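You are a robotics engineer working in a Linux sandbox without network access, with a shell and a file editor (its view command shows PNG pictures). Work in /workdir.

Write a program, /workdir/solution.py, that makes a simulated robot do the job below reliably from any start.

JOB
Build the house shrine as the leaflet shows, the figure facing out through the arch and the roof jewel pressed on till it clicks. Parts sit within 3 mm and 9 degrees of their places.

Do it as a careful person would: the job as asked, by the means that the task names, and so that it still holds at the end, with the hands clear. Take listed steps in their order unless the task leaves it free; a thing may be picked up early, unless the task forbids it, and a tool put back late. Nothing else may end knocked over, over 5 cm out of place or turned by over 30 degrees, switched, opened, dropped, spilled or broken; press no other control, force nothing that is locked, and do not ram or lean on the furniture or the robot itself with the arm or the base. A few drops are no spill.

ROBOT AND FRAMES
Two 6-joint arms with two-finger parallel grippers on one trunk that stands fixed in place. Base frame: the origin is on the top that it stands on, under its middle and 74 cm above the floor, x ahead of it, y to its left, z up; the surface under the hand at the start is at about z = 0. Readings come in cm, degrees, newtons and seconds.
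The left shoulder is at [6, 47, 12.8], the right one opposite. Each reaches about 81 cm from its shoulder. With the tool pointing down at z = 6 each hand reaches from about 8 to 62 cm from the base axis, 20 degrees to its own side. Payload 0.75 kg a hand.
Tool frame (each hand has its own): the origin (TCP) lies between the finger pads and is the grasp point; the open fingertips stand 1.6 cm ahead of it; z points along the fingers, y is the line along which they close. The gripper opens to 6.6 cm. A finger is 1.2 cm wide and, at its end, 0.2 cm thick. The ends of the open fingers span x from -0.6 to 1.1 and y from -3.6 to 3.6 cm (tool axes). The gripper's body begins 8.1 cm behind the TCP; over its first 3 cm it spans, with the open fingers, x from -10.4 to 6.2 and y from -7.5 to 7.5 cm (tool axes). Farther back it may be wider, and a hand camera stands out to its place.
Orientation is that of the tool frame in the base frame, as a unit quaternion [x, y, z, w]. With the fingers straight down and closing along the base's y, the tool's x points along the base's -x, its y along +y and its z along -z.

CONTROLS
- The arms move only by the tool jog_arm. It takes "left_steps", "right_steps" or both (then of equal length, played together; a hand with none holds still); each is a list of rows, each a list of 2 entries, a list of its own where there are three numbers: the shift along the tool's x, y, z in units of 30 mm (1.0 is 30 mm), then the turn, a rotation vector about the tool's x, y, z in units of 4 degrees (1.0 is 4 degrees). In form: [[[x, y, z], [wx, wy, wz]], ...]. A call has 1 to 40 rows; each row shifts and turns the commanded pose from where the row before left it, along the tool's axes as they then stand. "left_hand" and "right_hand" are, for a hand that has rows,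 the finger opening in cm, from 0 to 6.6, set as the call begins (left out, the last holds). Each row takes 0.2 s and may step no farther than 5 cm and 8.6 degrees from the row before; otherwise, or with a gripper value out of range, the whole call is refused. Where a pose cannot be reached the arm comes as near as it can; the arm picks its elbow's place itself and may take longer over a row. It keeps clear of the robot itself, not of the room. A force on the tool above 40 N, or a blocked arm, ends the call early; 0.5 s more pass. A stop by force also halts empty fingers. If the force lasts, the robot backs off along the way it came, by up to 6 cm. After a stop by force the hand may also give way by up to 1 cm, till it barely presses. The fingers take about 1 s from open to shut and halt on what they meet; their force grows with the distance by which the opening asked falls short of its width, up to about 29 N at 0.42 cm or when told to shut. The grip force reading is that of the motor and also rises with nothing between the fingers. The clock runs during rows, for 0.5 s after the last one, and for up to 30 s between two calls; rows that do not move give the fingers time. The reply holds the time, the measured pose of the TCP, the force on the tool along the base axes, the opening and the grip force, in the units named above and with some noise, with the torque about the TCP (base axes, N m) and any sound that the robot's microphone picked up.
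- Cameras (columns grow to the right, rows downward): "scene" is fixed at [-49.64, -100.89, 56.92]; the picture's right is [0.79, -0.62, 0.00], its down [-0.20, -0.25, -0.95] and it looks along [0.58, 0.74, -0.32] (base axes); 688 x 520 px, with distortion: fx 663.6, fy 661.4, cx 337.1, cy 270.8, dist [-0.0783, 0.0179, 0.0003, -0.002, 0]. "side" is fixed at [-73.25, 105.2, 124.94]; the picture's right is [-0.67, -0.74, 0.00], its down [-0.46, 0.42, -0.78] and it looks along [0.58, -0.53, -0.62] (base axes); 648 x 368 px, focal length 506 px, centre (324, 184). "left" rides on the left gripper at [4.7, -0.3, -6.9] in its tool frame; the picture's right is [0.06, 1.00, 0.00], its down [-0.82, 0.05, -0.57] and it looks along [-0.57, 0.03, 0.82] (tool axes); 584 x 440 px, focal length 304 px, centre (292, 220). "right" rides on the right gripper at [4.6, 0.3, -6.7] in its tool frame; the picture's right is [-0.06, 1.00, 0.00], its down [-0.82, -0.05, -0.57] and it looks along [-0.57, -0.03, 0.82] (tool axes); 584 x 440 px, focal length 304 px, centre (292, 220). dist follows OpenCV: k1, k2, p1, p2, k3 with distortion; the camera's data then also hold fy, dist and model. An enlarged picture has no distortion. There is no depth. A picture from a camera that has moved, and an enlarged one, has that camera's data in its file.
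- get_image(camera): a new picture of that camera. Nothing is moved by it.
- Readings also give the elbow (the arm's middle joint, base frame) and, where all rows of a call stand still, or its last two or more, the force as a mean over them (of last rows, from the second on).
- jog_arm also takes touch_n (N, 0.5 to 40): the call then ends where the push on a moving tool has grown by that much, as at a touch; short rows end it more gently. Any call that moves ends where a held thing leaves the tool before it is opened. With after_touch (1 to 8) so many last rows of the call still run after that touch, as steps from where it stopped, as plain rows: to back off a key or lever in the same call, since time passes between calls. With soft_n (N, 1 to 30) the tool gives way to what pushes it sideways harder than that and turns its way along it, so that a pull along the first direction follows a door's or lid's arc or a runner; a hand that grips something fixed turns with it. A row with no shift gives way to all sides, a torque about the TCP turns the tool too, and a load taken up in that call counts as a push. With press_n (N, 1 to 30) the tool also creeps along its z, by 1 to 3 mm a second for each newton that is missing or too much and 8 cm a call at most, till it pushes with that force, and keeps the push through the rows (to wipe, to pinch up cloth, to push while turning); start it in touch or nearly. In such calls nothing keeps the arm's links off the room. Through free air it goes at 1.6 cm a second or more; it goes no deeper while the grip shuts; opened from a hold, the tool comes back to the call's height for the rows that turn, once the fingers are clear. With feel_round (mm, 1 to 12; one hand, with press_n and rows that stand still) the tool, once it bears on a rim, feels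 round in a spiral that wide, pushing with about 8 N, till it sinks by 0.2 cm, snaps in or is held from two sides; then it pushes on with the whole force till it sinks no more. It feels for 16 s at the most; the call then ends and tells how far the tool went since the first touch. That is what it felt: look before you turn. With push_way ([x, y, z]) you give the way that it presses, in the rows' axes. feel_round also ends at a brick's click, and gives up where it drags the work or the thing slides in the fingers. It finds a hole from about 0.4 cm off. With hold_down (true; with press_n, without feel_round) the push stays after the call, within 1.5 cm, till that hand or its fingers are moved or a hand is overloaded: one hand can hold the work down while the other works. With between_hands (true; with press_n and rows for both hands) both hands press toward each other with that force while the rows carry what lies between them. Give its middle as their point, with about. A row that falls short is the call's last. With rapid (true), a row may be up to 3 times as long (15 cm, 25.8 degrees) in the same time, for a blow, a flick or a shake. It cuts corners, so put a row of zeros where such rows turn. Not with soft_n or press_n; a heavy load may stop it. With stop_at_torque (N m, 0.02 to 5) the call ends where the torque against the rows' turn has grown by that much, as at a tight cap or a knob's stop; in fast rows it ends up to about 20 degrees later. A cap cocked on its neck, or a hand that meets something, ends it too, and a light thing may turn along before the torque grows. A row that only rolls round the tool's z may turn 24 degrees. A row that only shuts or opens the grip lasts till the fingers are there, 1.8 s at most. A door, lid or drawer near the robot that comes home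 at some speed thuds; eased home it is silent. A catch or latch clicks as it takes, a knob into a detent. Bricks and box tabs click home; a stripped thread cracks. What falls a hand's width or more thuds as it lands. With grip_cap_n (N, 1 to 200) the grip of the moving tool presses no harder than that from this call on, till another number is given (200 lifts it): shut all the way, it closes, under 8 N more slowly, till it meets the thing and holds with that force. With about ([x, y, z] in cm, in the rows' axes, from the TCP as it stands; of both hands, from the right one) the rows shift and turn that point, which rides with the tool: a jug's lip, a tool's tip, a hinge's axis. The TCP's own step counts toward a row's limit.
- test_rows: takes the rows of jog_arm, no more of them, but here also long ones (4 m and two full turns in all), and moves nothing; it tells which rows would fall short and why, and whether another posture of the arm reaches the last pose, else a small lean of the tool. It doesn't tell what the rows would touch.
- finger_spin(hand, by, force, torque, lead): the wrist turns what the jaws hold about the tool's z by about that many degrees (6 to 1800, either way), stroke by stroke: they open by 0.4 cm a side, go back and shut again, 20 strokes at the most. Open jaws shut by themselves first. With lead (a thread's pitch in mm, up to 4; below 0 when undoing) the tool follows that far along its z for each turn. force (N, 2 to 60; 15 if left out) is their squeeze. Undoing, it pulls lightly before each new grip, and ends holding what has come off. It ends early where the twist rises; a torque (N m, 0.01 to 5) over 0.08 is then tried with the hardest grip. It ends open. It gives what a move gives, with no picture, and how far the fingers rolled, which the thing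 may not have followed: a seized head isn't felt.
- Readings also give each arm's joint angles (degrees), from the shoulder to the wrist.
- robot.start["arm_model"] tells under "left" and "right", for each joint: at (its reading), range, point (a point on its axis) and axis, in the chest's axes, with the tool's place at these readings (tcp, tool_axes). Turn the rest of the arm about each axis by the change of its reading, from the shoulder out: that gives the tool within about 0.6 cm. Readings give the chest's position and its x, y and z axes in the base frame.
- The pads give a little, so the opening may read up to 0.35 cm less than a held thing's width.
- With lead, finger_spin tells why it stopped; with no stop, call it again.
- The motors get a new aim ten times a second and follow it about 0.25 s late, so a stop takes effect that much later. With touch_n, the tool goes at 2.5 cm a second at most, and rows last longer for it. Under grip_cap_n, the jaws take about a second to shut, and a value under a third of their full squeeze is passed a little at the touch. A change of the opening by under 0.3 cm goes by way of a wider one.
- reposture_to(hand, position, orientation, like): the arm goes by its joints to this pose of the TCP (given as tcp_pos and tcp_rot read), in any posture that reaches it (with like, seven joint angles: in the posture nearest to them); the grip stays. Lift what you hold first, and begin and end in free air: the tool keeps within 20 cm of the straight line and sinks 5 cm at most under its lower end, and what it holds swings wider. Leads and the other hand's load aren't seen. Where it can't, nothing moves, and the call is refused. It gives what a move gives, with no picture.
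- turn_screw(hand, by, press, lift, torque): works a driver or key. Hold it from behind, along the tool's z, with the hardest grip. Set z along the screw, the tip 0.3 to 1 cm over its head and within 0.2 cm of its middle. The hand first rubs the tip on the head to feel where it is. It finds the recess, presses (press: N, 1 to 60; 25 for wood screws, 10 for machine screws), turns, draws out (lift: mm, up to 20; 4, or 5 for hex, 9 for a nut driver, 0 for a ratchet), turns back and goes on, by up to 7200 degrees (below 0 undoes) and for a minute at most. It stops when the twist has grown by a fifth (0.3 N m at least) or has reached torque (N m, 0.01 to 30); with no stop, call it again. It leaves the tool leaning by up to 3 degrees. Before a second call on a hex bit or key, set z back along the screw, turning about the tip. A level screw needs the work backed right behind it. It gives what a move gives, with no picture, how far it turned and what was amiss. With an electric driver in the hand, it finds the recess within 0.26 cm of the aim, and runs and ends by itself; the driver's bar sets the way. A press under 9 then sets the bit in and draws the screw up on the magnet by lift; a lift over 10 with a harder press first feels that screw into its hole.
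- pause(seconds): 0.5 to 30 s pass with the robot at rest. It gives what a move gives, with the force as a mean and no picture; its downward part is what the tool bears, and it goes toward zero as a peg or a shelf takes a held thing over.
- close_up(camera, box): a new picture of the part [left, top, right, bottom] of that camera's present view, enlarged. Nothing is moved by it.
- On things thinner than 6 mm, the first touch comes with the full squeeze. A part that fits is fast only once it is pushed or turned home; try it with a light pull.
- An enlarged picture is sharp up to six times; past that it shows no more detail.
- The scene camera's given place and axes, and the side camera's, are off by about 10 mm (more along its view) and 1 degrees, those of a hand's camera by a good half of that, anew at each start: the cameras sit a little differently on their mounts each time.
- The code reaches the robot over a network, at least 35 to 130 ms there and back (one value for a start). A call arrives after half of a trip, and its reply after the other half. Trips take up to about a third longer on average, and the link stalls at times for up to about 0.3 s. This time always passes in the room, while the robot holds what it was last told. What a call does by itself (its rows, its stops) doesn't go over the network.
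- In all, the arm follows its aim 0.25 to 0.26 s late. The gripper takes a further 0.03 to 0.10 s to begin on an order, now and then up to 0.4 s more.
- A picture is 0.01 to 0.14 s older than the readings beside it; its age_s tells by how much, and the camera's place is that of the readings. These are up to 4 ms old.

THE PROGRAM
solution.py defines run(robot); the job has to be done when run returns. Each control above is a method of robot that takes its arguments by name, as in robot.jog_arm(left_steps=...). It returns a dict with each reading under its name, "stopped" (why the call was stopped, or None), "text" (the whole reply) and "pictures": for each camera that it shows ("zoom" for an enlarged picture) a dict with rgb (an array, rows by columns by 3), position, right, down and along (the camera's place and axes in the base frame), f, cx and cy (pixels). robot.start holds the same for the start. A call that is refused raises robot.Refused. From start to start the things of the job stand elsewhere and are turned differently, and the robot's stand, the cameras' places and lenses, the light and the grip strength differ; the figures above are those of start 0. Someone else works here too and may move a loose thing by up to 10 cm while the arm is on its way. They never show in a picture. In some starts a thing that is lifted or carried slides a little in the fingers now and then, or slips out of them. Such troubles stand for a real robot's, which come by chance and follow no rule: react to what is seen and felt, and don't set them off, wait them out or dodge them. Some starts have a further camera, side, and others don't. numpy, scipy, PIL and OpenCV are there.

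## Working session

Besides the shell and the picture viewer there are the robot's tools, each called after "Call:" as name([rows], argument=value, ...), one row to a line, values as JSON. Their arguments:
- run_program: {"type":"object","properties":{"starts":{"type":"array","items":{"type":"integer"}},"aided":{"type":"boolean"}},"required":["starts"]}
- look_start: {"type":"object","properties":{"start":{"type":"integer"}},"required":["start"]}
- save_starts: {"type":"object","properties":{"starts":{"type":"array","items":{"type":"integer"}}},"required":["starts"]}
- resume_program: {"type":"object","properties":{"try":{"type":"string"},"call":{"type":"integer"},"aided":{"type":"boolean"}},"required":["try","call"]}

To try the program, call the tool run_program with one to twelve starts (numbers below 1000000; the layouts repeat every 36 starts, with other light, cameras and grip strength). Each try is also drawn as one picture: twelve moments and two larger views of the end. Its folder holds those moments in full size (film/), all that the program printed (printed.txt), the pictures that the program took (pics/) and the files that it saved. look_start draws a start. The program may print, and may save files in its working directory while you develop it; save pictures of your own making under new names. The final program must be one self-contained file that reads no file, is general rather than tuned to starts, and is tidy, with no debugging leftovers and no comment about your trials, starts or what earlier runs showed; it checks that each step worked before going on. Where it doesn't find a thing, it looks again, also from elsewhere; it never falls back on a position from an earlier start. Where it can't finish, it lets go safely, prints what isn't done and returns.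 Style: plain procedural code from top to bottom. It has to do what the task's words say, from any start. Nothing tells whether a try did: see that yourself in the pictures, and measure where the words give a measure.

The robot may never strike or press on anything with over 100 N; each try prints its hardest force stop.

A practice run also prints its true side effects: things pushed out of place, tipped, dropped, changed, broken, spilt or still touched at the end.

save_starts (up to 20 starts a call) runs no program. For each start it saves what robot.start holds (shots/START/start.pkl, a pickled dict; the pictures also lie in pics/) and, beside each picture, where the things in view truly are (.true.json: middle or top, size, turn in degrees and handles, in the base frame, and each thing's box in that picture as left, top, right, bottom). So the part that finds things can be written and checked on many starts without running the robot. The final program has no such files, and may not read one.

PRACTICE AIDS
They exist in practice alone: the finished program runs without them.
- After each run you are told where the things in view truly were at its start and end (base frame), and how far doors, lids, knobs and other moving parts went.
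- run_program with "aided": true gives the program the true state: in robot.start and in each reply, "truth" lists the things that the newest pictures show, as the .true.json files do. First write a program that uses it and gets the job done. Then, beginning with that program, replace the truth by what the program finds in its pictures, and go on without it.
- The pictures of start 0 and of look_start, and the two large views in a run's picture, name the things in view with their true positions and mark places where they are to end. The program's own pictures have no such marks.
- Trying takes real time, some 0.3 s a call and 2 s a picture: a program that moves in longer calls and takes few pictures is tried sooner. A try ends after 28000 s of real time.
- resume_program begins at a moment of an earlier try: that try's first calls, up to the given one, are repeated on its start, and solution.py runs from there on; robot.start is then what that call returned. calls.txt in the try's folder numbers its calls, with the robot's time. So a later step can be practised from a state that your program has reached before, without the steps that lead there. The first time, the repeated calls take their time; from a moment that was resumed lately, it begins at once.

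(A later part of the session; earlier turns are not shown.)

Call:
run_program(starts=[8028,8029,8030,8031,8032,8033,8034,8035])

```text
start 8028: the program ran to its end; ended at 769 s after 451 calls; force stops 0; side effects: none; picture: runs/042_start8028/film.png
truly, at the start (base frame, cm): shrine base middle [17.3, 3.4, 1.7], turned -88.0 degrees; lotus seat middle [37.3, 0.4, 1.3], turned -165.0 degrees; robed figure middle [47.5, -1.9, 3.7], turned -47.0 degrees; leaf halo middle [32.0, -29.4, 6.6], turned -7.0 degrees; lattice panel middle [34.1, -11.7, 6.5], turned -7.0 degrees; arch panel middle [33.6, -16.1, 6.5], turned -7.0 degrees; lattice panel middle [33.1, -20.5, 6.5], turned -7.0 degrees; plain panel middle [32.6, -24.9, 6.5], turned -7.0 degrees; grooved post middle [17.2, 33.7, 8.0], turned -68.0 degrees; grooved post middle [19.1, 29.1, 8.0], turned -68.0 degrees; grooved post middle [20.9, 24.5, 8.0], turned -68.0 degrees; grooved post middle [22.8, 19.8, 8.0], turned -68.0 degrees; ceiling board middle [42.1, 22.8, 1.2], turned -107.0 degrees; shrine roof middle [42.6, 44.2, 3.0], turned -51.0 degrees; candlestick middle [31.4, 1.8, 3.2], turned -53.0 degrees; candlestick middle [60.1, -25.0, 3.2], turned 144.0 degrees
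truly, at the end (base frame, cm): shrine base middle [21.5, -1.2, 1.7], turned -66.0 degrees; lotus seat middle [37.3, 0.4, 1.3], turned -165.0 degrees; robed figure middle [47.5, -1.9, 3.7], turned -47.0 degrees; leaf halo middle [26.7, 1.1, 7.0], turned -66.0 degrees; lattice panel middle [34.1, -11.7, 6.5], turned -7.0 degrees; arch panel middle [17.2, -29.9, 0.3], turned 117.0 degrees; lattice panel middle [33.0, -20.6, 6.5], turned -7.0 degrees; plain panel middle [32.5, -25.0, 6.5], turned -7.0 degrees; grooved post middle [17.2, 33.7, 8.0], turned -68.0 degrees; grooved post middle [19.1, 29.1, 8.0], turned -68.0 degrees; grooved post middle [20.9, 24.5, 8.0], turned -68.0 degrees; grooved post middle [22.8, 19.8, 8.0], turned -68.0 degrees; ceiling board middle [42.1, 22.8, 1.2], turned -107.0 degrees; shrine roof middle [42.6, 44.2, 3.0], turned -51.0 degrees; candlestick middle [47.6, -20.6, 3.2], turned -83.0 degrees; candlestick middle [60.1, -25.0, 3.2], turned 144.0 degrees
built 1 False  haDGGGP. arDH cpu 64 MB 448

start 8029: the program ran to its end; ended at 874 s after 523 calls; force stops 0; side effects: none; picture: runs/042_start8029/film.png
truly, at the start (base frame, cm): shrine base middle [20.9, 1.5, 1.7], turned -65.0 degrees; lotus seat middle [41.6, -3.7, 1.3], turned 179.0 degrees; robed figure middle [35.2, -31.9, 3.7], turned 47.0 degrees; leaf halo middle [43.7, -42.3, 6.6], turned 1.0 degrees; lattice panel middle [43.5, -24.6, 6.5], turned 1.0 degrees; arch panel middle [43.6, -29.0, 6.5], turned 1.0 degrees; lattice panel middle [43.6, -33.4, 6.5], turned 1.0 degrees; plain panel middle [43.7, -37.8, 6.5], turned 1.0 degrees; grooved post middle [25.4, 36.3, 8.0], turned -108.0 degrees; grooved post middle [23.9, 31.5,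 8.0], turned -108.0 degrees; grooved post middle [22.3, 26.8, 8.0], turned -108.0 degrees; grooved post middle [20.8, 22.0, 8.0], turned -108.0 degrees; ceiling board middle [43.7, 16.1, 1.2], turned -95.0 degrees; shrine roof middle [49.6, 39.5, 3.0], turned 60.0 degrees; candlestick middle [43.0, -14.8, 3.2], turned -55.0 degrees; candlestick middle [32.0, -23.5, 3.2], turned -86.0 degrees
truly, at the end (base frame, cm): shrine base middle [21.4, -4.3, 1.7], turned -77.0 degrees; lotus seat middle [43.3, -4.2, 1.3], turned -172.0 degrees; robed figure middle [35.2, -31.9, 3.7], turned 47.0 degrees; leaf halo middle [43.6, -42.2, 6.6], turned 1.0 degrees; lattice panel middle [43.3, -24.6, 6.5], turned 1.0 degrees; arch panel middle [19.4, 34.7, 6.9], turned -35.0 degrees; lattice panel middle [37.5, -0.6, 0.3], turned -3.0 degrees; plain panel middle [43.5, -37.8, 6.5], turned 1.0 degrees; grooved post middle [25.4, 36.3, 8.0], turned -108.0 degrees; grooved post middle [25.4, 30.8, 8.0], turned -109.0 degrees; grooved post middle [22.3, 26.8, 8.0], turned -108.0 degrees; grooved post middle [20.8, 22.0, 8.0], turned -108.0 degrees; ceiling board middle [43.7, 16.1, 1.2], turned -95.0 degrees; shrine roof middle [49.6, 39.5, 3.0], turned 60.0 degrees; candlestick middle [43.0, -14.8, 3.2], turned -55.0 degrees; candlestick middle [32.0, -23.5, 3.2], turned -86.0 degrees
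built 0 False  arDPH laDGGGF cpu 86 MB 449

start 8030: the program ran to its end; ended at 859 s after 517 calls; force stops 0; side effects: none; picture: runs/042_start8030/film.png
truly, at the start (base frame, cm): shrine base middle [36.1, 2.6, 1.7], turned -85.0 degrees; lotus seat middle [20.5, -34.9, 1.3], turned 40.0 degrees; robed figure middle [15.1, -2.4, 3.7], turned -69.0 degrees; leaf halo middle [30.5, -38.0, 6.6], turned -1.0 degrees; lattice panel middle [30.9, -20.2, 6.5], turned -1.0 degrees; arch panel middle [30.8, -24.6, 6.5], turned -1.0 degrees; lattice panel middle [30.7, -29.0, 6.5], turned -1.0 degrees; plain panel middle [30.6, -33.4, 6.5], turned -1.0 degrees; grooved post middle [26.6, 32.5, 8.0], turned -79.0 degrees; grooved post middle [27.6, 27.6, 8.0], turned -79.0 degrees; grooved post middle [28.5, 22.7, 8.0], turned -79.0 degrees; grooved post middle [29.5, 17.8, 8.0], turned -79.0 degrees; ceiling board middle [43.9, 22.2, 1.2], turned -81.0 degrees; shrine roof middle [49.1, 41.4, 3.0], turned -165.0 degrees; candlestick middle [31.8, -48.9, 3.2], turned -7.0 degrees; candlestick middle [50.6, -6.9, 3.2], turned 44.0 degrees
truly, at the end (base frame, cm): shrine base middle [23.2, 1.1, 1.7], turned -73.0 degrees; lotus seat middle [20.5, -34.9, 1.3], turned 40.0 degrees; robed figure middle [15.3, -20.0, 3.7], turned 2.0 degrees; leaf halo middle [30.5, -38.1, 6.6], turned -1.0 degrees; lattice panel middle [37.3, -8.5, 0.3], turned 22.0 degrees; arch panel middle [30.8, -24.7, 6.5], turned -1.0 degrees; lattice panel middle [30.7, -29.4, 6.5], turned -1.0 degrees; plain panel middle [30.6, -33.5, 6.5], turned -1.0 degrees; grooved post middle [26.6, 32.5, 8.0], turned -79.0 degrees; grooved post middle [27.6, 27.6, 8.0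], turned -79.0 degrees; grooved post middle [28.5, 22.7, 8.0], turned -79.0 degrees; grooved post middle [29.5, 17.8, 8.0], turned -79.0 degrees; ceiling board middle [43.9, 22.2, 1.2], turned -81.0 degrees; shrine roof middle [49.1, 41.4, 3.0], turned -165.0 degrees; candlestick middle [31.8, -48.9, 3.2], turned -7.0 degrees; candlestick middle [50.6, -6.9, 3.2], turned 44.0 degrees
built 0 False  laD?GGF cpu 92 MB 443

start 8031: the program ran to its end; ended at 903 s after 534 calls; force stops 0; side effects: none; picture: runs/042_start8031/film.png
truly, at the start (base frame, cm): shrine base middle [35.2, 2.1, 1.7], turned -90.0 degrees; lotus seat middle [9.2, -10.7, 1.3], turned -147.0 degrees; robed figure middle [49.5, -26.9, 3.7], turned 51.0 degrees; leaf halo middle [41.2, -31.4, 6.6], turned 2.0 degrees; lattice panel middle [40.7, -13.7, 6.5], turned 2.0 degrees; arch panel middle [40.8, -18.1, 6.5], turned 2.0 degrees; lattice panel middle [41.0, -22.5, 6.5], turned 2.0 degrees; plain panel middle [41.1, -26.9, 6.5], turned 2.0 degrees; grooved post middle [17.0, 30.4, 8.0], turned -71.0 degrees; grooved post middle [18.6, 25.7, 8.0], turned -71.0 degrees; grooved post middle [20.2, 20.9, 8.0], turned -71.0 degrees; grooved post middle [21.8, 16.2, 8.0], turned -71.0 degrees; ceiling board middle [41.9, 20.4, 1.2], turned -94.0 degrees; shrine roof middle [52.8, 40.2, 3.0], turned -174.0 degrees; candlestick middle [33.6, -45.4, 3.2], turned -80.0 degrees; candlestick middle [48.3, -2.8, 3.2], turned 137.0 degrees
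truly, at the end (base frame, cm): shrine base middle [23.3, -2.9, 1.7], turned -79.0 degrees; lotus seat middle [9.2, -10.7, 1.3], turned -147.0 degrees; robed figure middle [49.5, -26.9, 3.7], turned 51.0 degrees; leaf halo middle [28.8, -1.8, 7.0], turned -78.0 degrees; lattice panel middle [40.7, -13.8, 6.5], turned 1.0 degrees; arch panel middle [40.8, -18.2, 6.5], turned 1.0 degrees; lattice panel middle [43.5, 7.3, 0.3], turned -99.0 degrees; plain panel middle [40.9, -26.8, 6.5], turned 1.0 degrees; grooved post middle [17.0, 30.4, 8.0], turned -71.0 degrees; grooved post middle [18.6, 25.7, 8.0], turned -71.0 degrees; grooved post middle [20.2, 20.9, 8.0], turned -71.0 degrees; grooved post middle [21.8, 16.2, 8.0], turned -71.0 degrees; ceiling board middle [41.8, 20.6, 1.2], turned -92.0 degrees; shrine roof middle [52.8, 40.2, 3.0], turned -174.0 degrees; candlestick middle [33.6, -45.4, 3.2], turned -80.0 degrees; candlestick middle [48.3, -2.8, 3.2], turned 137.0 degrees
built 1 False  haDP. laDGGGF cpu 82 MB 446

start 8032: the program ran to its end; ended at 783 s after 477 calls; force stops 0; side effects: none; picture: runs/042_start8032/film.png
truly, at the start (base frame, cm): shrine base middle [36.1, 11.2, 1.7], turned -88.0 degrees; lotus seat middle [13.5, 11.7, 1.3], turned -111.0 degrees; robed figure middle [38.0, -1.7, 3.7], turned 22.0 degrees; leaf halo middle [41.7, -31.8, 6.6], turned 19.0 degrees; lattice panel middle [36.0, -15.0, 6.5], turned 19.0 degrees; arch panel middle [37.4, -19.2, 6.5], turned 19.0 degrees; lattice panel middle [38.8, -23.3, 6.5], turned 19.0 degrees; plain panel middle [40.3, -27.5, 6.5], turned 19.0 degrees; grooved post middle [19.2, 47.0, 8.0], turned -96.0 degrees; grooved post middle [18.6, 42.1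, 8.0], turned -96.0 degrees; grooved post middle [18.1, 37.1, 8.0], turned -96.0 degrees; grooved post middle [17.5, 32.1, 8.0], turned -96.0 degrees; ceiling board middle [31.8, 30.9, 1.2], turned -92.0 degrees; shrine roof middle [34.8, 51.5, 3.0], turned 93.0 degrees; candlestick middle [15.9, -4.1, 3.2], turned -66.0 degrees; candlestick middle [6.6, -9.8, 3.2], turned -98.0 degrees
truly, at the end (base frame, cm): shrine base middle [30.0, -0.7, 1.7], turned -77.0 degrees; lotus seat middle [13.5, 11.7, 1.3], turned -111.0 degrees; robed figure middle [54.1, -16.8, 3.7], turned -44.0 degrees; leaf halo middle [18.0, -15.8, 0.3], turned 25.0 degrees; lattice panel middle [36.0, -15.0, 6.5], turned 18.0 degrees; arch panel middle [37.4, -19.2, 6.5], turned 18.0 degrees; lattice panel middle [38.7, -23.4, 6.5], turned 18.0 degrees; plain panel middle [40.1, -27.5, 6.5], turned 18.0 degrees; grooved post middle [19.2, 47.0, 8.0], turned -96.0 degrees; grooved post middle [18.6, 42.1, 8.0], turned -96.0 degrees; grooved post middle [18.1, 37.1, 8.0], turned -96.0 degrees; grooved post middle [17.5, 32.1, 8.0], turned -96.0 degrees; ceiling board middle [31.8, 30.9, 1.2], turned -92.0 degrees; shrine roof middle [34.8, 51.5, 3.0], turned 93.0 degrees; candlestick middle [15.9, -4.1, 3.2], turned -66.0 degrees; candlestick middle [6.6, -9.8, 3.2], turned -98.0 degrees
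built 0 False  haDGGGGGF cpu 93 MB 445

start 8033: the program ran to its end; ended at 878 s after 547 calls; force stops 0; side effects: none; picture: runs/042_start8033/film.png
truly, at the start (base frame, cm): shrine base middle [40.2, -1.3, 1.7], turned 90.0 degrees; lotus seat middle [22.9, -24.2, 1.3], turned 25.0 degrees; robed figure middle [44.4, -17.0, 3.7], turned 91.0 degrees; leaf halo middle [38.2, -43.0, 6.6], turned 2.0 degrees; lattice panel middle [37.4, -25.3, 6.5], turned 2.0 degrees; arch panel middle [37.6, -29.7, 6.5], turned 2.0 degrees; lattice panel middle [37.8, -34.1, 6.5], turned 2.0 degrees; plain panel middle [38.0, -38.5, 6.5], turned 2.0 degrees; grooved post middle [19.9, 33.0, 8.0], turned -56.0 degrees; grooved post middle [22.7, 28.9, 8.0], turned -56.0 degrees; grooved post middle [25.5, 24.7, 8.0], turned -56.0 degrees; grooved post middle [28.3, 20.6, 8.0], turned -56.0 degrees; ceiling board middle [42.6, 17.6, 1.2], turned -84.0 degrees; shrine roof middle [46.6, 42.0, 3.0], turned 79.0 degrees; candlestick middle [36.2, -15.5, 3.2], turned -149.0 degrees; candlestick middle [26.8, 9.5, 3.2], turned 71.0 degrees
truly, at the end (base frame, cm): shrine base middle [24.6, -5.1, 1.7], turned 101.0 degrees; lotus seat middle [22.8, -24.2, 1.3], turned 27.0 degrees; robed figure middle [44.4, -17.0, 3.7], turned 91.0 degrees; leaf halo middle [38.1, -43.0, 6.6], turned 3.0 degrees; lattice panel middle [37.4, -25.7, 6.5], turned 2.0 degrees; arch panel middle [31.0, 14.6, 2.2], turned -35.0 degrees; lattice panel middle [30.5, -12.4, 2.2], turned 10.0 degrees; plain panel middle [37.9, -38.6, 6.5], turned 3.0 degrees; grooved post middle [19.9, 33.0, 8.0], turned -56.0 degrees; grooved post middle [22.7, 28.9, 8.0], turned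 -56.0 degrees; grooved post middle [25.5, 24.7, 8.0], turned -56.0 degrees; grooved post middle [28.3, 20.6, 8.0], turned -54.0 degrees; ceiling board middle [42.6, 17.6, 1.2], turned -84.0 degrees; shrine roof middle [46.6, 42.0, 3.0], turned 79.0 degrees; candlestick middle [36.5, -15.4, 3.2], turned -151.0 degrees; candlestick middle [28.9, 14.3, 1.1], turned -48.0 degrees
built 0 False  arDP!PH~ laDF cpu 80 MB 455

start 8034: the program ran to its end; ended at 827 s after 527 calls; force stops 0; side effects: none; picture: runs/042_start8034/film.png
truly, at the start (base frame, cm): shrine base middle [34.5, -1.8, 1.7], turned -98.0 degrees; lotus seat middle [16.7, 1.3, 1.3], turned -63.0 degrees; robed figure middle [46.3, -16.4, 3.7], turned 71.0 degrees; leaf halo middle [33.3, -42.6, 6.6], turned 7.0 degrees; lattice panel middle [31.1, -24.9, 6.5], turned 7.0 degrees; arch panel middle [31.6, -29.3, 6.5], turned 7.0 degrees; lattice panel middle [32.2, -33.7, 6.5], turned 7.0 degrees; plain panel middle [32.7, -38.0, 6.5], turned 7.0 degrees; grooved post middle [28.5, 32.9, 8.0], turned -98.0 degrees; grooved post middle [27.8, 28.0, 8.0], turned -98.0 degrees; grooved post middle [27.0, 23.0, 8.0], turned -98.0 degrees; grooved post middle [26.3, 18.1, 8.0], turned -98.0 degrees; ceiling board middle [44.4, 16.3, 1.2], turned -92.0 degrees; shrine roof middle [46.5, 37.8, 3.0], turned -72.0 degrees; candlestick middle [44.2, -40.8, 3.2], turned -153.0 degrees; candlestick middle [17.3, -13.4, 3.2], turned -91.0 degrees
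truly, at the end (base frame, cm): shrine base middle [20.5, -3.2, 1.7], turned -87.0 degrees; lotus seat middle [15.0, 27.7, 1.3], turned -92.0 degrees; robed figure middle [46.3, -16.4, 3.7], turned 71.0 degrees; leaf halo middle [33.5, -42.5, 6.6], turned 6.0 degrees; lattice panel middle [25.5, -22.2, 1.8], turned 21.0 degrees; arch panel middle [32.2, -29.3, 6.5], turned 6.0 degrees; lattice panel middle [32.6, -33.7, 6.5], turned 6.0 degrees; plain panel middle [33.0, -38.1, 6.5], turned 5.0 degrees; grooved post middle [28.5, 32.9, 8.0], turned -98.0 degrees; grooved post middle [27.8, 28.0, 8.0], turned -98.0 degrees; grooved post middle [27.0, 23.0, 8.0], turned -98.0 degrees; grooved post middle [26.3, 18.1, 8.0], turned -98.0 degrees; ceiling board middle [44.4, 16.3, 1.2], turned -92.0 degrees; shrine roof middle [46.5, 37.8, 3.0], turned -72.0 degrees; candlestick middle [44.2, -40.8, 3.2], turned -153.0 degrees; candlestick middle [17.3, -13.4, 3.2], turned -91.0 degrees
built 0 False  laDF cpu 90 MB 454

start 8035: the program ran to its end; ended at 839 s after 520 calls; force stops 0; side effects: none; picture: runs/042_start8035/film.png
truly, at the start (base frame, cm): shrine base middle [34.2, -1.3, 1.7], turned -95.0 degrees; lotus seat middle [48.8, -39.4, 1.3], turned -5.0 degrees; robed figure middle [50.5, -12.4, 3.7], turned 46.0 degrees; leaf halo middle [38.5, -39.9, 6.6], turned 3.0 degrees; lattice panel middle [37.6, -22.2, 6.5], turned 3.0 degrees; arch panel middle [37.8, -26.6, 6.5], turned 3.0 degrees; lattice panel middle [38.0, -31.0, 6.5], turned 3.0 degrees; plain panel middle [38.3, -35.4, 6.5], turned 3.0 degrees; grooved post middle [20.9, 35.4, 8.0], turned -90.0 degrees; grooved post middle [20.9, 30.4, 8.0], turned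 -90.0 degrees; grooved post middle [20.9, 25.4, 8.0], turned -90.0 degrees; grooved post middle [21.0, 20.4, 8.0], turned -90.0 degrees; ceiling board middle [40.9, 16.1, 1.2], turned 176.0 degrees; shrine roof middle [51.5, 40.7, 3.0], turned -66.0 degrees; candlestick middle [54.8, -31.6, 3.2], turned 110.0 degrees; candlestick middle [25.8, -17.3, 3.2], turned 128.0 degrees
truly, at the end (base frame, cm): shrine base middle [22.9, -4.9, 1.7], turned -73.0 degrees; lotus seat middle [48.8, -39.4, 1.3], turned -5.0 degrees; robed figure middle [50.5, -12.4, 3.7], turned 46.0 degrees; leaf halo middle [28.3, -2.3, 7.2], turned -72.0 degrees; lattice panel middle [37.4, -22.3, 6.5], turned 2.0 degrees; arch panel middle [37.5, -26.7, 6.5], turned 2.0 degrees; lattice panel middle [31.9, -10.9, 2.2], turned 20.0 degrees; plain panel middle [37.9, -35.3, 6.5], turned 2.0 degrees; grooved post middle [20.9, 35.4, 8.0], turned -90.0 degrees; grooved post middle [20.9, 30.4, 8.0], turned -90.0 degrees; grooved post middle [20.9, 25.4, 8.0], turned -90.0 degrees; grooved post middle [21.0, 20.4, 8.0], turned -90.0 degrees; ceiling board middle [40.9, 16.1, 1.2], turned 176.0 degrees; shrine roof middle [51.5, 40.7, 3.0], turned -66.0 degrees; candlestick middle [54.8, -31.6, 3.2], turned 110.0 degrees; candlestick middle [25.8, -17.3, 3.2], turned 128.0 degrees
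built 1 False  haDP. laDF cpu 89 MB 475
```

```bash
cd /workdir
for s in 8028 8031 8032 8035; do echo "#### $s"; awk '/DROPPED/,0' runs/042_start$s/trace.txt | grep -v "    sink\|poise\|Traceback\|File \|~~~\|inner(\|raise \|examined base" | cut -c1-190 | head -64; done
```

```text
#### 8028
 359.7 #213 DROPPED halo [ 22.09 -25.61   5.05]
 359.7 #213 dropped for practice
 381.0 #225   tumbled 18 halo 7 3 [([22.9, -18.0, 0.7], 93), ([23.2, -19.4, 1.4], 81), ([22.4, -16.5, 0.5], 92)]
 391.2 #231   examined halo [ 22.43 -23.64   0.35] 173.8 2 share 0.88 suits 0.58
 391.2 #231   examined halo [ 23.15 -12.45   0.29] -179.2 2 share 0.41 suits 0.30
 391.2 #231   settled halo [ 22.81 -18.06   0.25] 91 1.0 halo
 403.5 #237   dragging halo
 434.8 #256   tumbled 21 halo 7 3 [([22.4, -18.5, 0.3], 88), ([23.5, -16.4, 0.4], 89)]
 447.1 #262   examined halo [ 22.1  -23.8    0.51] -5.8 2 share 0.89 suits 0.69
 447.1 #262   examined halo [ 22.88 -12.64   0.29] -2.3 2 share 0.42 suits 0.38
 447.1 #262   settled halo [ 22.48 -18.22   0.37] 91 -1.0 halo
 447.1 #262   dragging halo
 482.4 #281   tumbled 23 halo 7 3 [([22.1, -18.4, 0.4], 91), ([22.5, -20.2, 0.3], 92)]
 493.6 #287   examined halo [ 21.82 -23.93   0.37] -5.5 2 share 0.87 suits 0.67
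 493.6 #287   examined halo [ 22.54 -12.75   0.23] -2.2 2 share 0.36 suits 0.31
 493.6 #287   settled halo [ 22.2  -18.34   0.27] 91 -1.0 halo
 493.6 #287   dragging halo
 530.0 #306   tumbled 25 halo 7 3 [([21.6, -19.0, 0.6], 90), ([21.5, -17.8, 2.0], 70)]
 542.3 #312   examined halo [ 21.31 -24.32   0.28] -7.5 2 share 0.87 suits 0.68
 542.3 #312   examined halo [ 22.18 -13.1    0.25] -2.8 2 share 0.43 suits 0.36
 542.3 #312   settled halo [ 21.75 -18.73   0.2 ] 91 -1.0 halo
 549.5 #317   sight 27 halo right True share 0.93 suits 0.59 [-0.01 -0.08  0.16  0.18  0.02  0.37]
 559.8 #324     gap 0 5.35
 559.8 #325   close_on right halo flat_halo True
 559.8 #325   grasped halo right gap 5.35 23.0 tilt 11
 581.6 #334   passing 28 0.81 [ 0.07 -0.14 -0.01  0.63  1.13 -0.08] gap 5.35
 590.1 #339     gap 0 0.4
 590.1 #340   close_on left halo halo True
 608.9 #351   gauge 29 halo ++ OK 0.77 [0.86 0.7 ] moved [ 0.29  0.03  0.21  0.34 -0.29 -0.03] off [ 0.14  0.15  3.99  0.34 -0.34  0.04] sd [0.25 0.42 0.41]
 621.2 #360   gauge 30 halo +++ OK 0.87 [0.9  0.94 0.72] moved [-0.   -0.06 -0.05  0.07 -1.    0.09] off [-0.09 -0.17  1.9   0.01 -0.33  0.1 ] sd [0.16 0.23 0.26]
 631.5 #367   gauge 31 halo ++ OK 0.84 [1.  0.6] moved [-0.35  0.07 -0.01  0.35  2.17 -0.01] off [ 0.   -0.05  0.02  0.25 -0.15 -0.34] sd [0.22 0.29 0.29]
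 631.5 #367   >> insert True
 636.8 #372   gauge 32 halo ++ OK 0.96 [0.99 0.85] moved [-0.02  0.   -0.01  0.81  0.03 -0.26] off [-0.02  0.   -0.01  0.81  0.03 -0.26] sd [0.22 0.23 0.33]
 636.8 #372   >> confirm True
 636.8 #372 CHECKPOINT halo cpu 58
 636.8 #372 ===== arch
 646.3 #379   sight 33 arch right True share 0.84 suits 0.62 [-0.03  0.14 -0.05 -0.09 -0.02 -0.13]
 654.7 #384     gap 0 0.39
 654.7 #384   close_on right arch arch True
 654.7 #384   grasped arch right gap 0.39 23.3 tilt 18
 661.9 #387 DROPPED arch [ 33.59 -15.94   4.2 ]
 661.9 #387 dropped for practice
 679.5 #399   tumbled 34 arch 7 3 [([33.1, -12.9, 5.4], 47), ([33.2, -14.7, 6.4], 36), ([34.0, -15.3, 6.6], 1)]
 691.4 #405   examined arch [ 33.88 -15.93   0.63] -6.6 2 share 0.84 suits 0.68
 691.4 #405   settled arch [ 33.91 -15.56   6.51] 4 -0.06 rack
 707.7 #416   sight 37 arch right True share 0.70 suits 0.59 [ 0.01 -0.01 -0.01  0.02 -0.04 -0.13]
 717.7 #422     gap 0 0.4
 717.7 #423   close_on right arch arch True
 717.7 #423   grasped arch right gap 0.4 22.8 tilt 18
 724.7 #427   in hand 0.52 [ 0.    0.02 -0.36 -0.66 -0.43  0.13]
    set_in(h)
    globals()[name] = lambda *a, **k: f(inner, *a, **k)
                                      ~^^^^^^^^^^^^^^^^
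KeyError: 'practice over'

 761.8 #447 Stopped: practice over
 768.5 #451 Not done: halo, lotus, figure, post 1, post 2, post 3, post 4, plain, lattice 1, lattice 2, arch, bowl, candlestick 1, candlestick 2, lid, ceiling, roof, jewel
#### 8031
 347.1 #205 DROPPED halo [ 27.19 -19.41   5.4 ]
 347.1 #205 dropped for practice
 364.6 #217   tumbled 18 halo 7 3 [([27.3, -27.6, 0.3], 91), ([27.2, -26.1, 0.9], 92), ([28.2, -25.9, 0.6], 92)]
 375.5 #223   examined halo [ 27.48 -22.1    0.29] -0.0 2 share 0.92 suits 0.64
 375.5 #223   examined halo [ 27.68 -33.22   0.31] 2.6 2 share 0.45 suits 0.34
 375.5 #223   settled halo [ 27.63 -27.7    0.2 ] 91 1.0 halo
 396.7 #234   sight 21 halo right True share 0.83 suits 0.71 [ 0.02  0.19  0.09 -0.11  0.    0.04]
 406.1 #240     gap 0 5.33
 406.1 #241   close_on right halo flat_halo True
 406.1 #241   grasped halo right gap 5.33 33.2 tilt 2
 422.4 #249   passing 22 0.83 [ 0.    0.23 -0.03 -1.42 -0.13 -0.77] gap 5.33
 433.9 #256     gap 0 0.35
 433.9 #257   close_on left halo halo True
 451.7 #268   gauge 23 halo ++ OK 0.70 [0.8  0.58] moved [-0.04 -0.12  0.12 -0.32  0.2  -0.48] off [ 0.02 -0.13  4.23 -0.08 -0.23 -0.63] sd [0.23 0.46 0.49]
 465.4 #277   gauge 24 halo +++ OK 0.78 [0.77 0.96 0.55] moved [ 0.    0.03 -0.01  0.33  0.1   0.11] off [-0.07 -0.03  1.92 -0.06  0.87 -0.05] sd [0.16 0.24 0.28]
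 480.7 #287   gauge 25 halo ++ OK 0.71 [0.89 0.49] moved [-0.05  0.01  0.01  0.09  0.32  0.1 ] off [ 0.05 -0.02 -0.01  0.01  0.46  0.04] sd [0.23 0.3  0.31]
 480.7 #287   >> insert True
 486.4 #292   gauge 26 halo ++ OK 0.91 [1.   0.72] moved [-0.01  0.01 -0.02  0.73 -0.03  0.27] off [-0.01  0.01 -0.02  0.73 -0.03  0.27] sd [0.23 0.25 0.37]
 486.4 #292   >> confirm True
 486.4 #292 CHECKPOINT halo cpu 46
 486.4 #292 ===== lattice 1
 499.8 #299   sight 27 lattice 1 right True share 0.57 suits 0.49 [-0.45  0.03 -0.14 -0.28 -0.07  0.51]
 508.1 #304     gap 0 0.37
 508.1 #304   close_on right lattice 1 lattice True
 508.1 #304   grasped lattice 1 right gap 0.37 33.1 tilt 24
 522.7 #309 DROPPED lattice 1 [39.72 -5.42  5.3 ]
 522.7 #309 dropped for practice
 543.9 #321   tumbled 28 lattice 1 7 3 [([44.6, 4.1, 5.7], 30), ([44.6, 3.9, 4.6], 120), ([45.3, 5.4, 4.3], 75)]
 558.2 #327   examined lattice 1 [ 39.37 -22.92  -0.51] 0.9 2 share 0.33 suits 0.01
 565.8 #333   examined lattice 1 [ 39.38 -22.83  -0.36] 5.7 2 share 0.21 suits 0.06
 573.6 #339   examined lattice 1 [44.5   6.78 -0.1 ] 166.7 2 share 0.21 suits 0.13
 586.1 #348   tumbled 31 lattice 1 17 12 [([43.4, 10.4, 1.1], 90), ([41.7, 10.7, 0.7], 91), ([45.4, 10.1, 0.8], 95)]
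 600.1 #354   examined lattice 1 [49.07  8.95  0.61] -110.3 2 share 0.91 suits 0.73
 600.1 #354   examined lattice 1 [37.66 11.81  0.85] -97.8 2 share 0.99 suits 0.66
 600.1 #354   settled lattice 1 [43.38 10.38  0.71] 91 -0.99 lattice 1
 608.3 #360   dragging lattice 1
 646.9 #381   tumbled 34 lattice 1 7 3 [([43.3, 9.8, 0.9], 87), ([44.9, 9.5, 0.5], 92), ([41.2, 10.7, 1.2], 85)]
 658.7 #387   examined lattice 1 [49.19  8.63  0.57] 72.7 2 share 0.97 suits 0.64
 658.7 #387   examined lattice 1 [37.7  11.02  0.78] 84.4 2 share 0.92 suits 0.60
 658.7 #387   settled lattice 1 [43.48  9.85  0.69] 91 0.99 lattice 1
 658.7 #387   dragging lattice 1
 693.4 #407   tumbled 36 lattice 1 7 3 [([43.7, 9.6, 0.4], 90), ([42.3, 9.9, 0.5], 87), ([45.2, 9.4, 0.8], 95)]
 705.8 #413   examined lattice 1 [49.23  8.54  0.18] 79.0 2 share 0.87 suits 0.64
 705.8 #413   examined lattice 1 [37.68 10.81  0.18] 78.6 2 share 0.99 suits 0.65
 705.8 #413   settled lattice 1 [43.47  9.67  0.16] 90 1.0 lattice 1
 705.8 #413   dragging lattice 1
 737.6 #432   tumbled 38 lattice 1 7 3 [([43.2, 8.0, 0.2], 91), ([41.9, 8.8, 1.2], 78), ([45.0, 7.9, 0.5], 93)]
 748.6 #438   examined lattice 1 [48.75  7.15  0.1 ] 78.8 2 share 0.94 suits 0.68
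 748.6 #438   examined lattice 1 [37.27  9.44  0.06] 79.1 2 share 0.99 suits 0.72
 748.6 #438   settled lattice 1 [43.06  8.31  0.04] 90 1.0 lattice 1
 761.0 #444   sight 40 lattice 1 left True share 0.99 suits 0.78 [-0.19 -0.12  0.14 -0.18 -0.07 -0.07]
 771.9 #451     gap 0 0.01
 773.9 #453     gap 1.58 1.62
 776.0 #454   close_on left lattice 1 flat_lattice False
 792.9 #463   tumbled 41 lattice 1 7 3 [([43.0, 8.0, 0.3], 90), ([44.9, 7.5, 0.3], 89), ([41.6, 8.1, 1.2], 85)]
 806.1 #469   examined lattice 1 [48.66  6.86  0.17] -100.6 2 share 0.82 suits 0.57
 806.1 #469   examined lattice 1 [37.12  9.04  0.17] -101.0 2 share 0.90 suits 0.56
 806.1 #469   settled lattice 1 [42.92  7.93  0.14] 90 -1.0 lattice 1
 812.2 #474   sight 43 lattice 1 left True share 1.00 suits 0.75 [-0.12  0.03  0.02 -0.03 -0.06  0.01]
 823.1 #481     gap 0 0.0
 825.0 #483     gap 1.62 1.59
 827.1 #484   close_on left lattice 1 flat_lattice False
 827.1 #484 gone
 846.6 #497   sight 45 lattice 1 left True share 0.99 suits 0.76 [-0.02  0.   -0.01 -0.01 -0.06  0.18]
#### 8032
 418.0 #258 DROPPED halo [ 26.69 -17.87   5.42]
 418.0 #258 dropped for practice
 439.1 #270   tumbled 23 halo 7 3 [([24.3, -11.1, 2.1], 68), ([24.5, -11.0, 0.6], 88), ([24.5, -10.6, 2.8], 58)]
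 449.0 #276   examined halo [ 26.11 -16.03   0.06] 17.3 2 share 0.81 suits 0.59
 449.0 #276   examined halo [22.98 -6.09  4.27] 17.2 2 share 0.45 suits 0.38
 449.0 #276   settled halo [ 24.55 -11.06   2.12] 68 -0.93 halo
 457.6 #282   dragging halo
 496.2 #304   tumbled 26 halo 7 3 [([24.3, -11.4, 1.4], 100), ([23.7, -12.4, 3.2], 67), ([24.6, -12.3, 2.3], 70)]
 507.5 #310   examined halo [ 25.71 -16.39   0.06] 17.1 2 share 0.74 suits 0.64
 507.5 #310   examined halo [22.63 -6.39  4.02] 16.2 2 share 0.43 suits 0.35
 507.5 #310   settled halo [ 24.13 -11.38   1.99] 70 -0.94 halo
 507.5 #310   dragging halo
 537.2 #330   tumbled 28 halo 7 3 [([21.0, -11.7, 1.2], 86), ([20.9, -16.6, 6.7], 10), ([21.0, -13.5, 3.6], 71)]
 547.5 #336   examined halo [ 23.3  -14.61   1.11] 81.1 2 share 0.24 suits 0.10
 555.5 #342   examined halo [ 23.37 -14.3    1.22] 82.7 2 share 0.16 suits 0.13
 569.4 #351   tumbled 31 halo 17 10 [([20.9, -11.7, 1.2], 84), ([20.9, -9.7, 0.4], 88)]
 581.0 #357   examined halo [ 22.48 -16.83   0.65] -10.0 2 share 0.84 suits 0.43
 581.0 #357   examined halo [19.45 -6.42  1.93] 41.3 2 share 0.38 suits 0.26
 581.0 #357   settled halo [ 20.92 -11.5    1.35] 83 -0.89 halo
 581.0 #357   dragging halo
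 611.9 #377   tumbled 33 halo 7 3 [([20.8, -11.7, 1.2], 96), ([21.4, -12.6, 1.7], 109), ([22.0, -13.5, 1.6], 95)]
 630.9 #389   tumbled 34 halo 17 7 [([20.7, -11.8, 1.1], 99), ([21.0, -12.7, 2.0], 111), ([20.8, -14.2, 0.6], 90)]
 644.1 #398   tumbled 35 halo 11 10 [([20.6, -11.8, 0.9], 94), ([21.2, -12.3, 2.3], 106), ([20.9, -12.5, 2.2], 70)]
 676.5 #416   tumbled 36 halo 30 16 [([20.6, -11.9, 1.4], 96), ([19.1, -10.9, 1.0], 80)]
 688.4 #422   examined halo [ 42.43 -32.47   1.05] 8.0 2 share 0.17 suits 0.31
 696.0 #428   examined halo [13.57 -7.52 -1.96] -105.8 2 share 0.12 suits 0.13
 696.0 #428   examined halo [ 23.14 -11.86   2.08] -123.8 2 share 0.15 suits 0.14
 708.9 #437   tumbled 39 halo 20 23 [([20.7, -11.8, 1.1], 93), ([21.9, -12.9, 0.9], 91)]
 720.4 #443   examined halo [ 42.1  -33.72   0.77] 17.8 2 share 0.20 suits 0.02
 720.4 #443 not found: halo
 729.2 #449   dragging halo
 750.5 #459 gone
 759.1 #465   dragging halo
 778.4 #475 gone
<run_path>.Trouble: the halo is not in its seat

 778.4 #475 Stopped: time limit
 783.1 #477 Not done: halo, lotus, figure, post 1, post 2, post 3, post 4, plain, lattice 1, lattice 2, arch, bowl, candlestick 1, candlestick 2, lid, ceiling, roof, jewel
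#### 8035
 309.4 #188 DROPPED halo [ 21.17 -23.06   5.34]
 309.4 #188 dropped for practice
 325.4 #200   tumbled 17 halo 7 3 [([21.5, -31.0, 0.8], 87), ([21.0, -29.6, 0.9], 90), ([21.6, -29.6, 1.7], 106)]
 334.6 #206   examined halo [ 21.32 -25.83   0.35] 5.7 2 share 0.95 suits 0.63
 334.6 #206   examined halo [ 21.88 -37.     0.18] -0.9 2 share 0.49 suits 0.33
 334.6 #206   settled halo [ 21.66 -31.42   0.26] 91 1.0 halo
 352.3 #217   sight 20 halo right True share 0.92 suits 0.66 [-0.03  0.06  0.11 -0.14 -0.01 -0.11]
 362.6 #224     gap 0 5.34
 362.6 #225   close_on right halo flat_halo True
 362.6 #225   grasped halo right gap 5.34 32.6 tilt 2
 382.6 #234   passing 21 0.96 [ 0.22  0.34 -0.01 -1.16  1.08  0.61] gap 5.34
 394.3 #242     gap 0 0.38
 394.3 #243   close_on left halo halo True
 411.6 #254   gauge 22 halo ++ OK 0.75 [0.73 0.76] moved [ 0.09 -0.05 -0.21  0.89 -0.32  0.61] off [ 0.02 -0.02  2.31  1.17  0.89  0.43] sd [0.25 0.58 0.68]
 429.0 #265   gauge 23 halo +++ LOW 0.41 [0.75 0.29 0.4 ] moved [-0.14  0.02  0.08  0.07 -0.03 -0.08] off [-0.2  -0.13  1.93  0.08  0.15 -0.15] sd [0.2  0.42 0.38]
 432.4 #270   gauge 24 halo +++ OK 0.83 [0.98 0.87 0.55] moved [-0.15  0.07  0.35  0.03 -1.71 -0.62] off [-0.22 -0.11  2.15 -0.13 -1.51 -0.71] sd [0.26 0.2  0.33]
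 443.8 #278   gauge 25 halo ++ OK 0.83 [0.99 0.55] moved [-0.17 -0.02  0.03 -0.08  1.16  0.08] off [-0.02 -0.01  0.01  0.22 -1.45  0.01] sd [0.26 0.28 0.28]
 443.8 #278   >> insert True
 448.9 #283   gauge 26 halo ++ OK 0.72 [0.86 0.43] moved [-0.02 -0.04 -0.01 -0.16  0.23  0.47] off [-0.02 -0.04 -0.01 -0.16  0.23  0.47] sd [0.25 0.27 0.34]
 448.9 #283   >> confirm True
 448.9 #283 CHECKPOINT halo cpu 51
 448.9 #283 ===== lattice 1
 465.5 #291   sight 27 lattice 1 right True share 0.74 suits 0.54 [-0.13 -0.24  0.06  0.1   0.   -0.39]
 473.3 #296     gap 0 0.4
 473.3 #296   close_on right lattice 1 lattice True
 473.3 #296   grasped lattice 1 right gap 0.4 33.2 tilt 24
 490.1 #301 DROPPED lattice 1 [ 32.03 -15.36   5.41]
 490.1 #301 dropped for practice
 507.3 #313   tumbled 28 lattice 1 7 3 [([31.5, -10.6, 2.2], 74), ([32.2, -12.4, 1.3], 100), ([32.2, -10.6, 0.6], 86)]
 518.5 #319   examined lattice 1 [30.04 -5.27  4.52] 16.6 2 share 0.96 suits 0.62
 518.5 #319   examined lattice 1 [ 33.19 -15.73   0.08] 17.0 2 share 0.96 suits 0.58
 518.5 #319   settled lattice 1 [ 31.62 -10.5    2.3 ] 112 0.93 lattice 1
 539.8 #331   sight 31 lattice 1 right True share 0.98 suits 0.82 [-0.11  0.02  0.13 -0.04  0.    0.31]
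 550.1 #338     gap 0 0.01
 552.1 #340     gap 1.6 1.6
 554.1 #341   close_on right lattice 1 flat_lattice False
 572.9 #351   tumbled 32 lattice 1 7 3 [([31.8, -10.6, 2.2], 112), ([31.9, -12.2, 2.0], 106), ([32.3, -11.8, 1.1], 81)]
 584.1 #357   examined lattice 1 [30.13 -5.37  4.44] 15.6 2 share 0.92 suits 0.68
 584.1 #357   examined lattice 1 [ 33.19 -15.86   0.09] 16.5 2 share 0.99 suits 0.67
 584.1 #357   settled lattice 1 [ 31.65 -10.64   2.27] 112 0.93 lattice 1
 589.7 #362   sight 34 lattice 1 right True share 0.98 suits 0.84 [-0.13  0.01  0.09 -0.07 -0.01  0.2 ]
 598.7 #368     gap 0 0.02
 600.5 #370     gap 1.6 1.6
 602.5 #371   close_on right lattice 1 flat_lattice False
 615.5 #380   tumbled 35 lattice 1 7 3 [([31.6, -10.8, 2.2], 108), ([32.2, -12.5, 1.4], 104), ([31.8, -8.9, 1.7], 90)]
 628.4 #386   examined lattice 1 [29.97 -5.66  4.29] 17.9 2 share 0.91 suits 0.60
 628.4 #386   examined lattice 1 [ 33.3  -16.12   0.04] 17.3 2 share 0.92 suits 0.61
 628.4 #386   settled lattice 1 [ 31.64 -10.91   2.17] 111 0.93 lattice 1
 637.5 #391   sight 37 lattice 1 right True share 0.98 suits 0.82 [-0.1   0.05  0.13 -0.09  0.09 -0.05]
 646.3 #397     gap 0 0.01
 648.1 #399     gap 1.6 1.61
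 650.0 #400   close_on right lattice 1 flat_lattice False
 664.2 #409   tumbled 38 lattice 1 7 3 [([31.7, -11.1, 2.1], 106), ([32.1, -13.3, 1.8], 109), ([32.3, -11.9, 1.3], 84)]
 675.6 #415   examined lattice 1 [ 33.42 -16.37   0.09] 18.0 2 share 0.97 suits 0.66
 675.6 #415   examined lattice 1 [29.89 -5.9   4.16] 19.3 2 share 0.96 suits 0.70
 675.6 #415   settled lattice 1 [ 31.66 -11.15   2.13] 110 0.94 lattice 1
 684.0 #420   sight 40 lattice 1 right True share 0.98 suits 0.83 [-0.12  0.11  0.14 -0.1   0.06  0.04]
 692.8 #426     gap 0 0.0
 694.8 #428     gap 1.61 1.59
 696.8 #429   close_on right lattice 1 flat_lattice False
 714.1 #438   tumbled 41 lattice 1 7 3 [([31.7, -11.5, 2.4], 110), ([31.5, -9.7, 2.0], 81), ([32.1, -13.2, 1.8], 103)]
 725.2 #444   examined lattice 1 [ 33.68 -16.39   0.15] 19.8 2 share 0.95 suits 0.67
 725.2 #444   examined lattice 1 [29.72 -6.02  4.08] 21.9 2 share 0.95 suits 0.68
 725.2 #444   settled lattice 1 [ 31.7  -11.22   2.12] 109 0.94 lattice 1
```

```bash
cd /workdir && cp -r src src_042 && wc -l src/*.py && cat build.sh && ls runs | tail -20
```

```text
   128 src/a_geom.py
    63 src/b_kin.py
   310 src/c_vision.py
    90 src/d_models.py
   172 src/e_arm.py
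   215 src/f_plan.py
   334 src/g_find.py
    98 src/h_learn.py
   250 src/i_grip.py
   361 src/j_handle.py
   318 src/k_build.py
    38 src/l_main.py
  2377 total
#!/bin/bash
cd /workdir; cat src/*.py $@ > solution.py; python -m py_compile solution.py && wc -l solution.py
040_start6043
040_start6044
040_start6046
040_start6047
041_start7022
041_start7025
041_start7027
041_start7029
041_start7030
041_start7034
041_start7040
041_start7049
042_start8028
042_start8029
042_start8030
042_start8031
042_start8032
042_start8033
042_start8034
042_start8035
```

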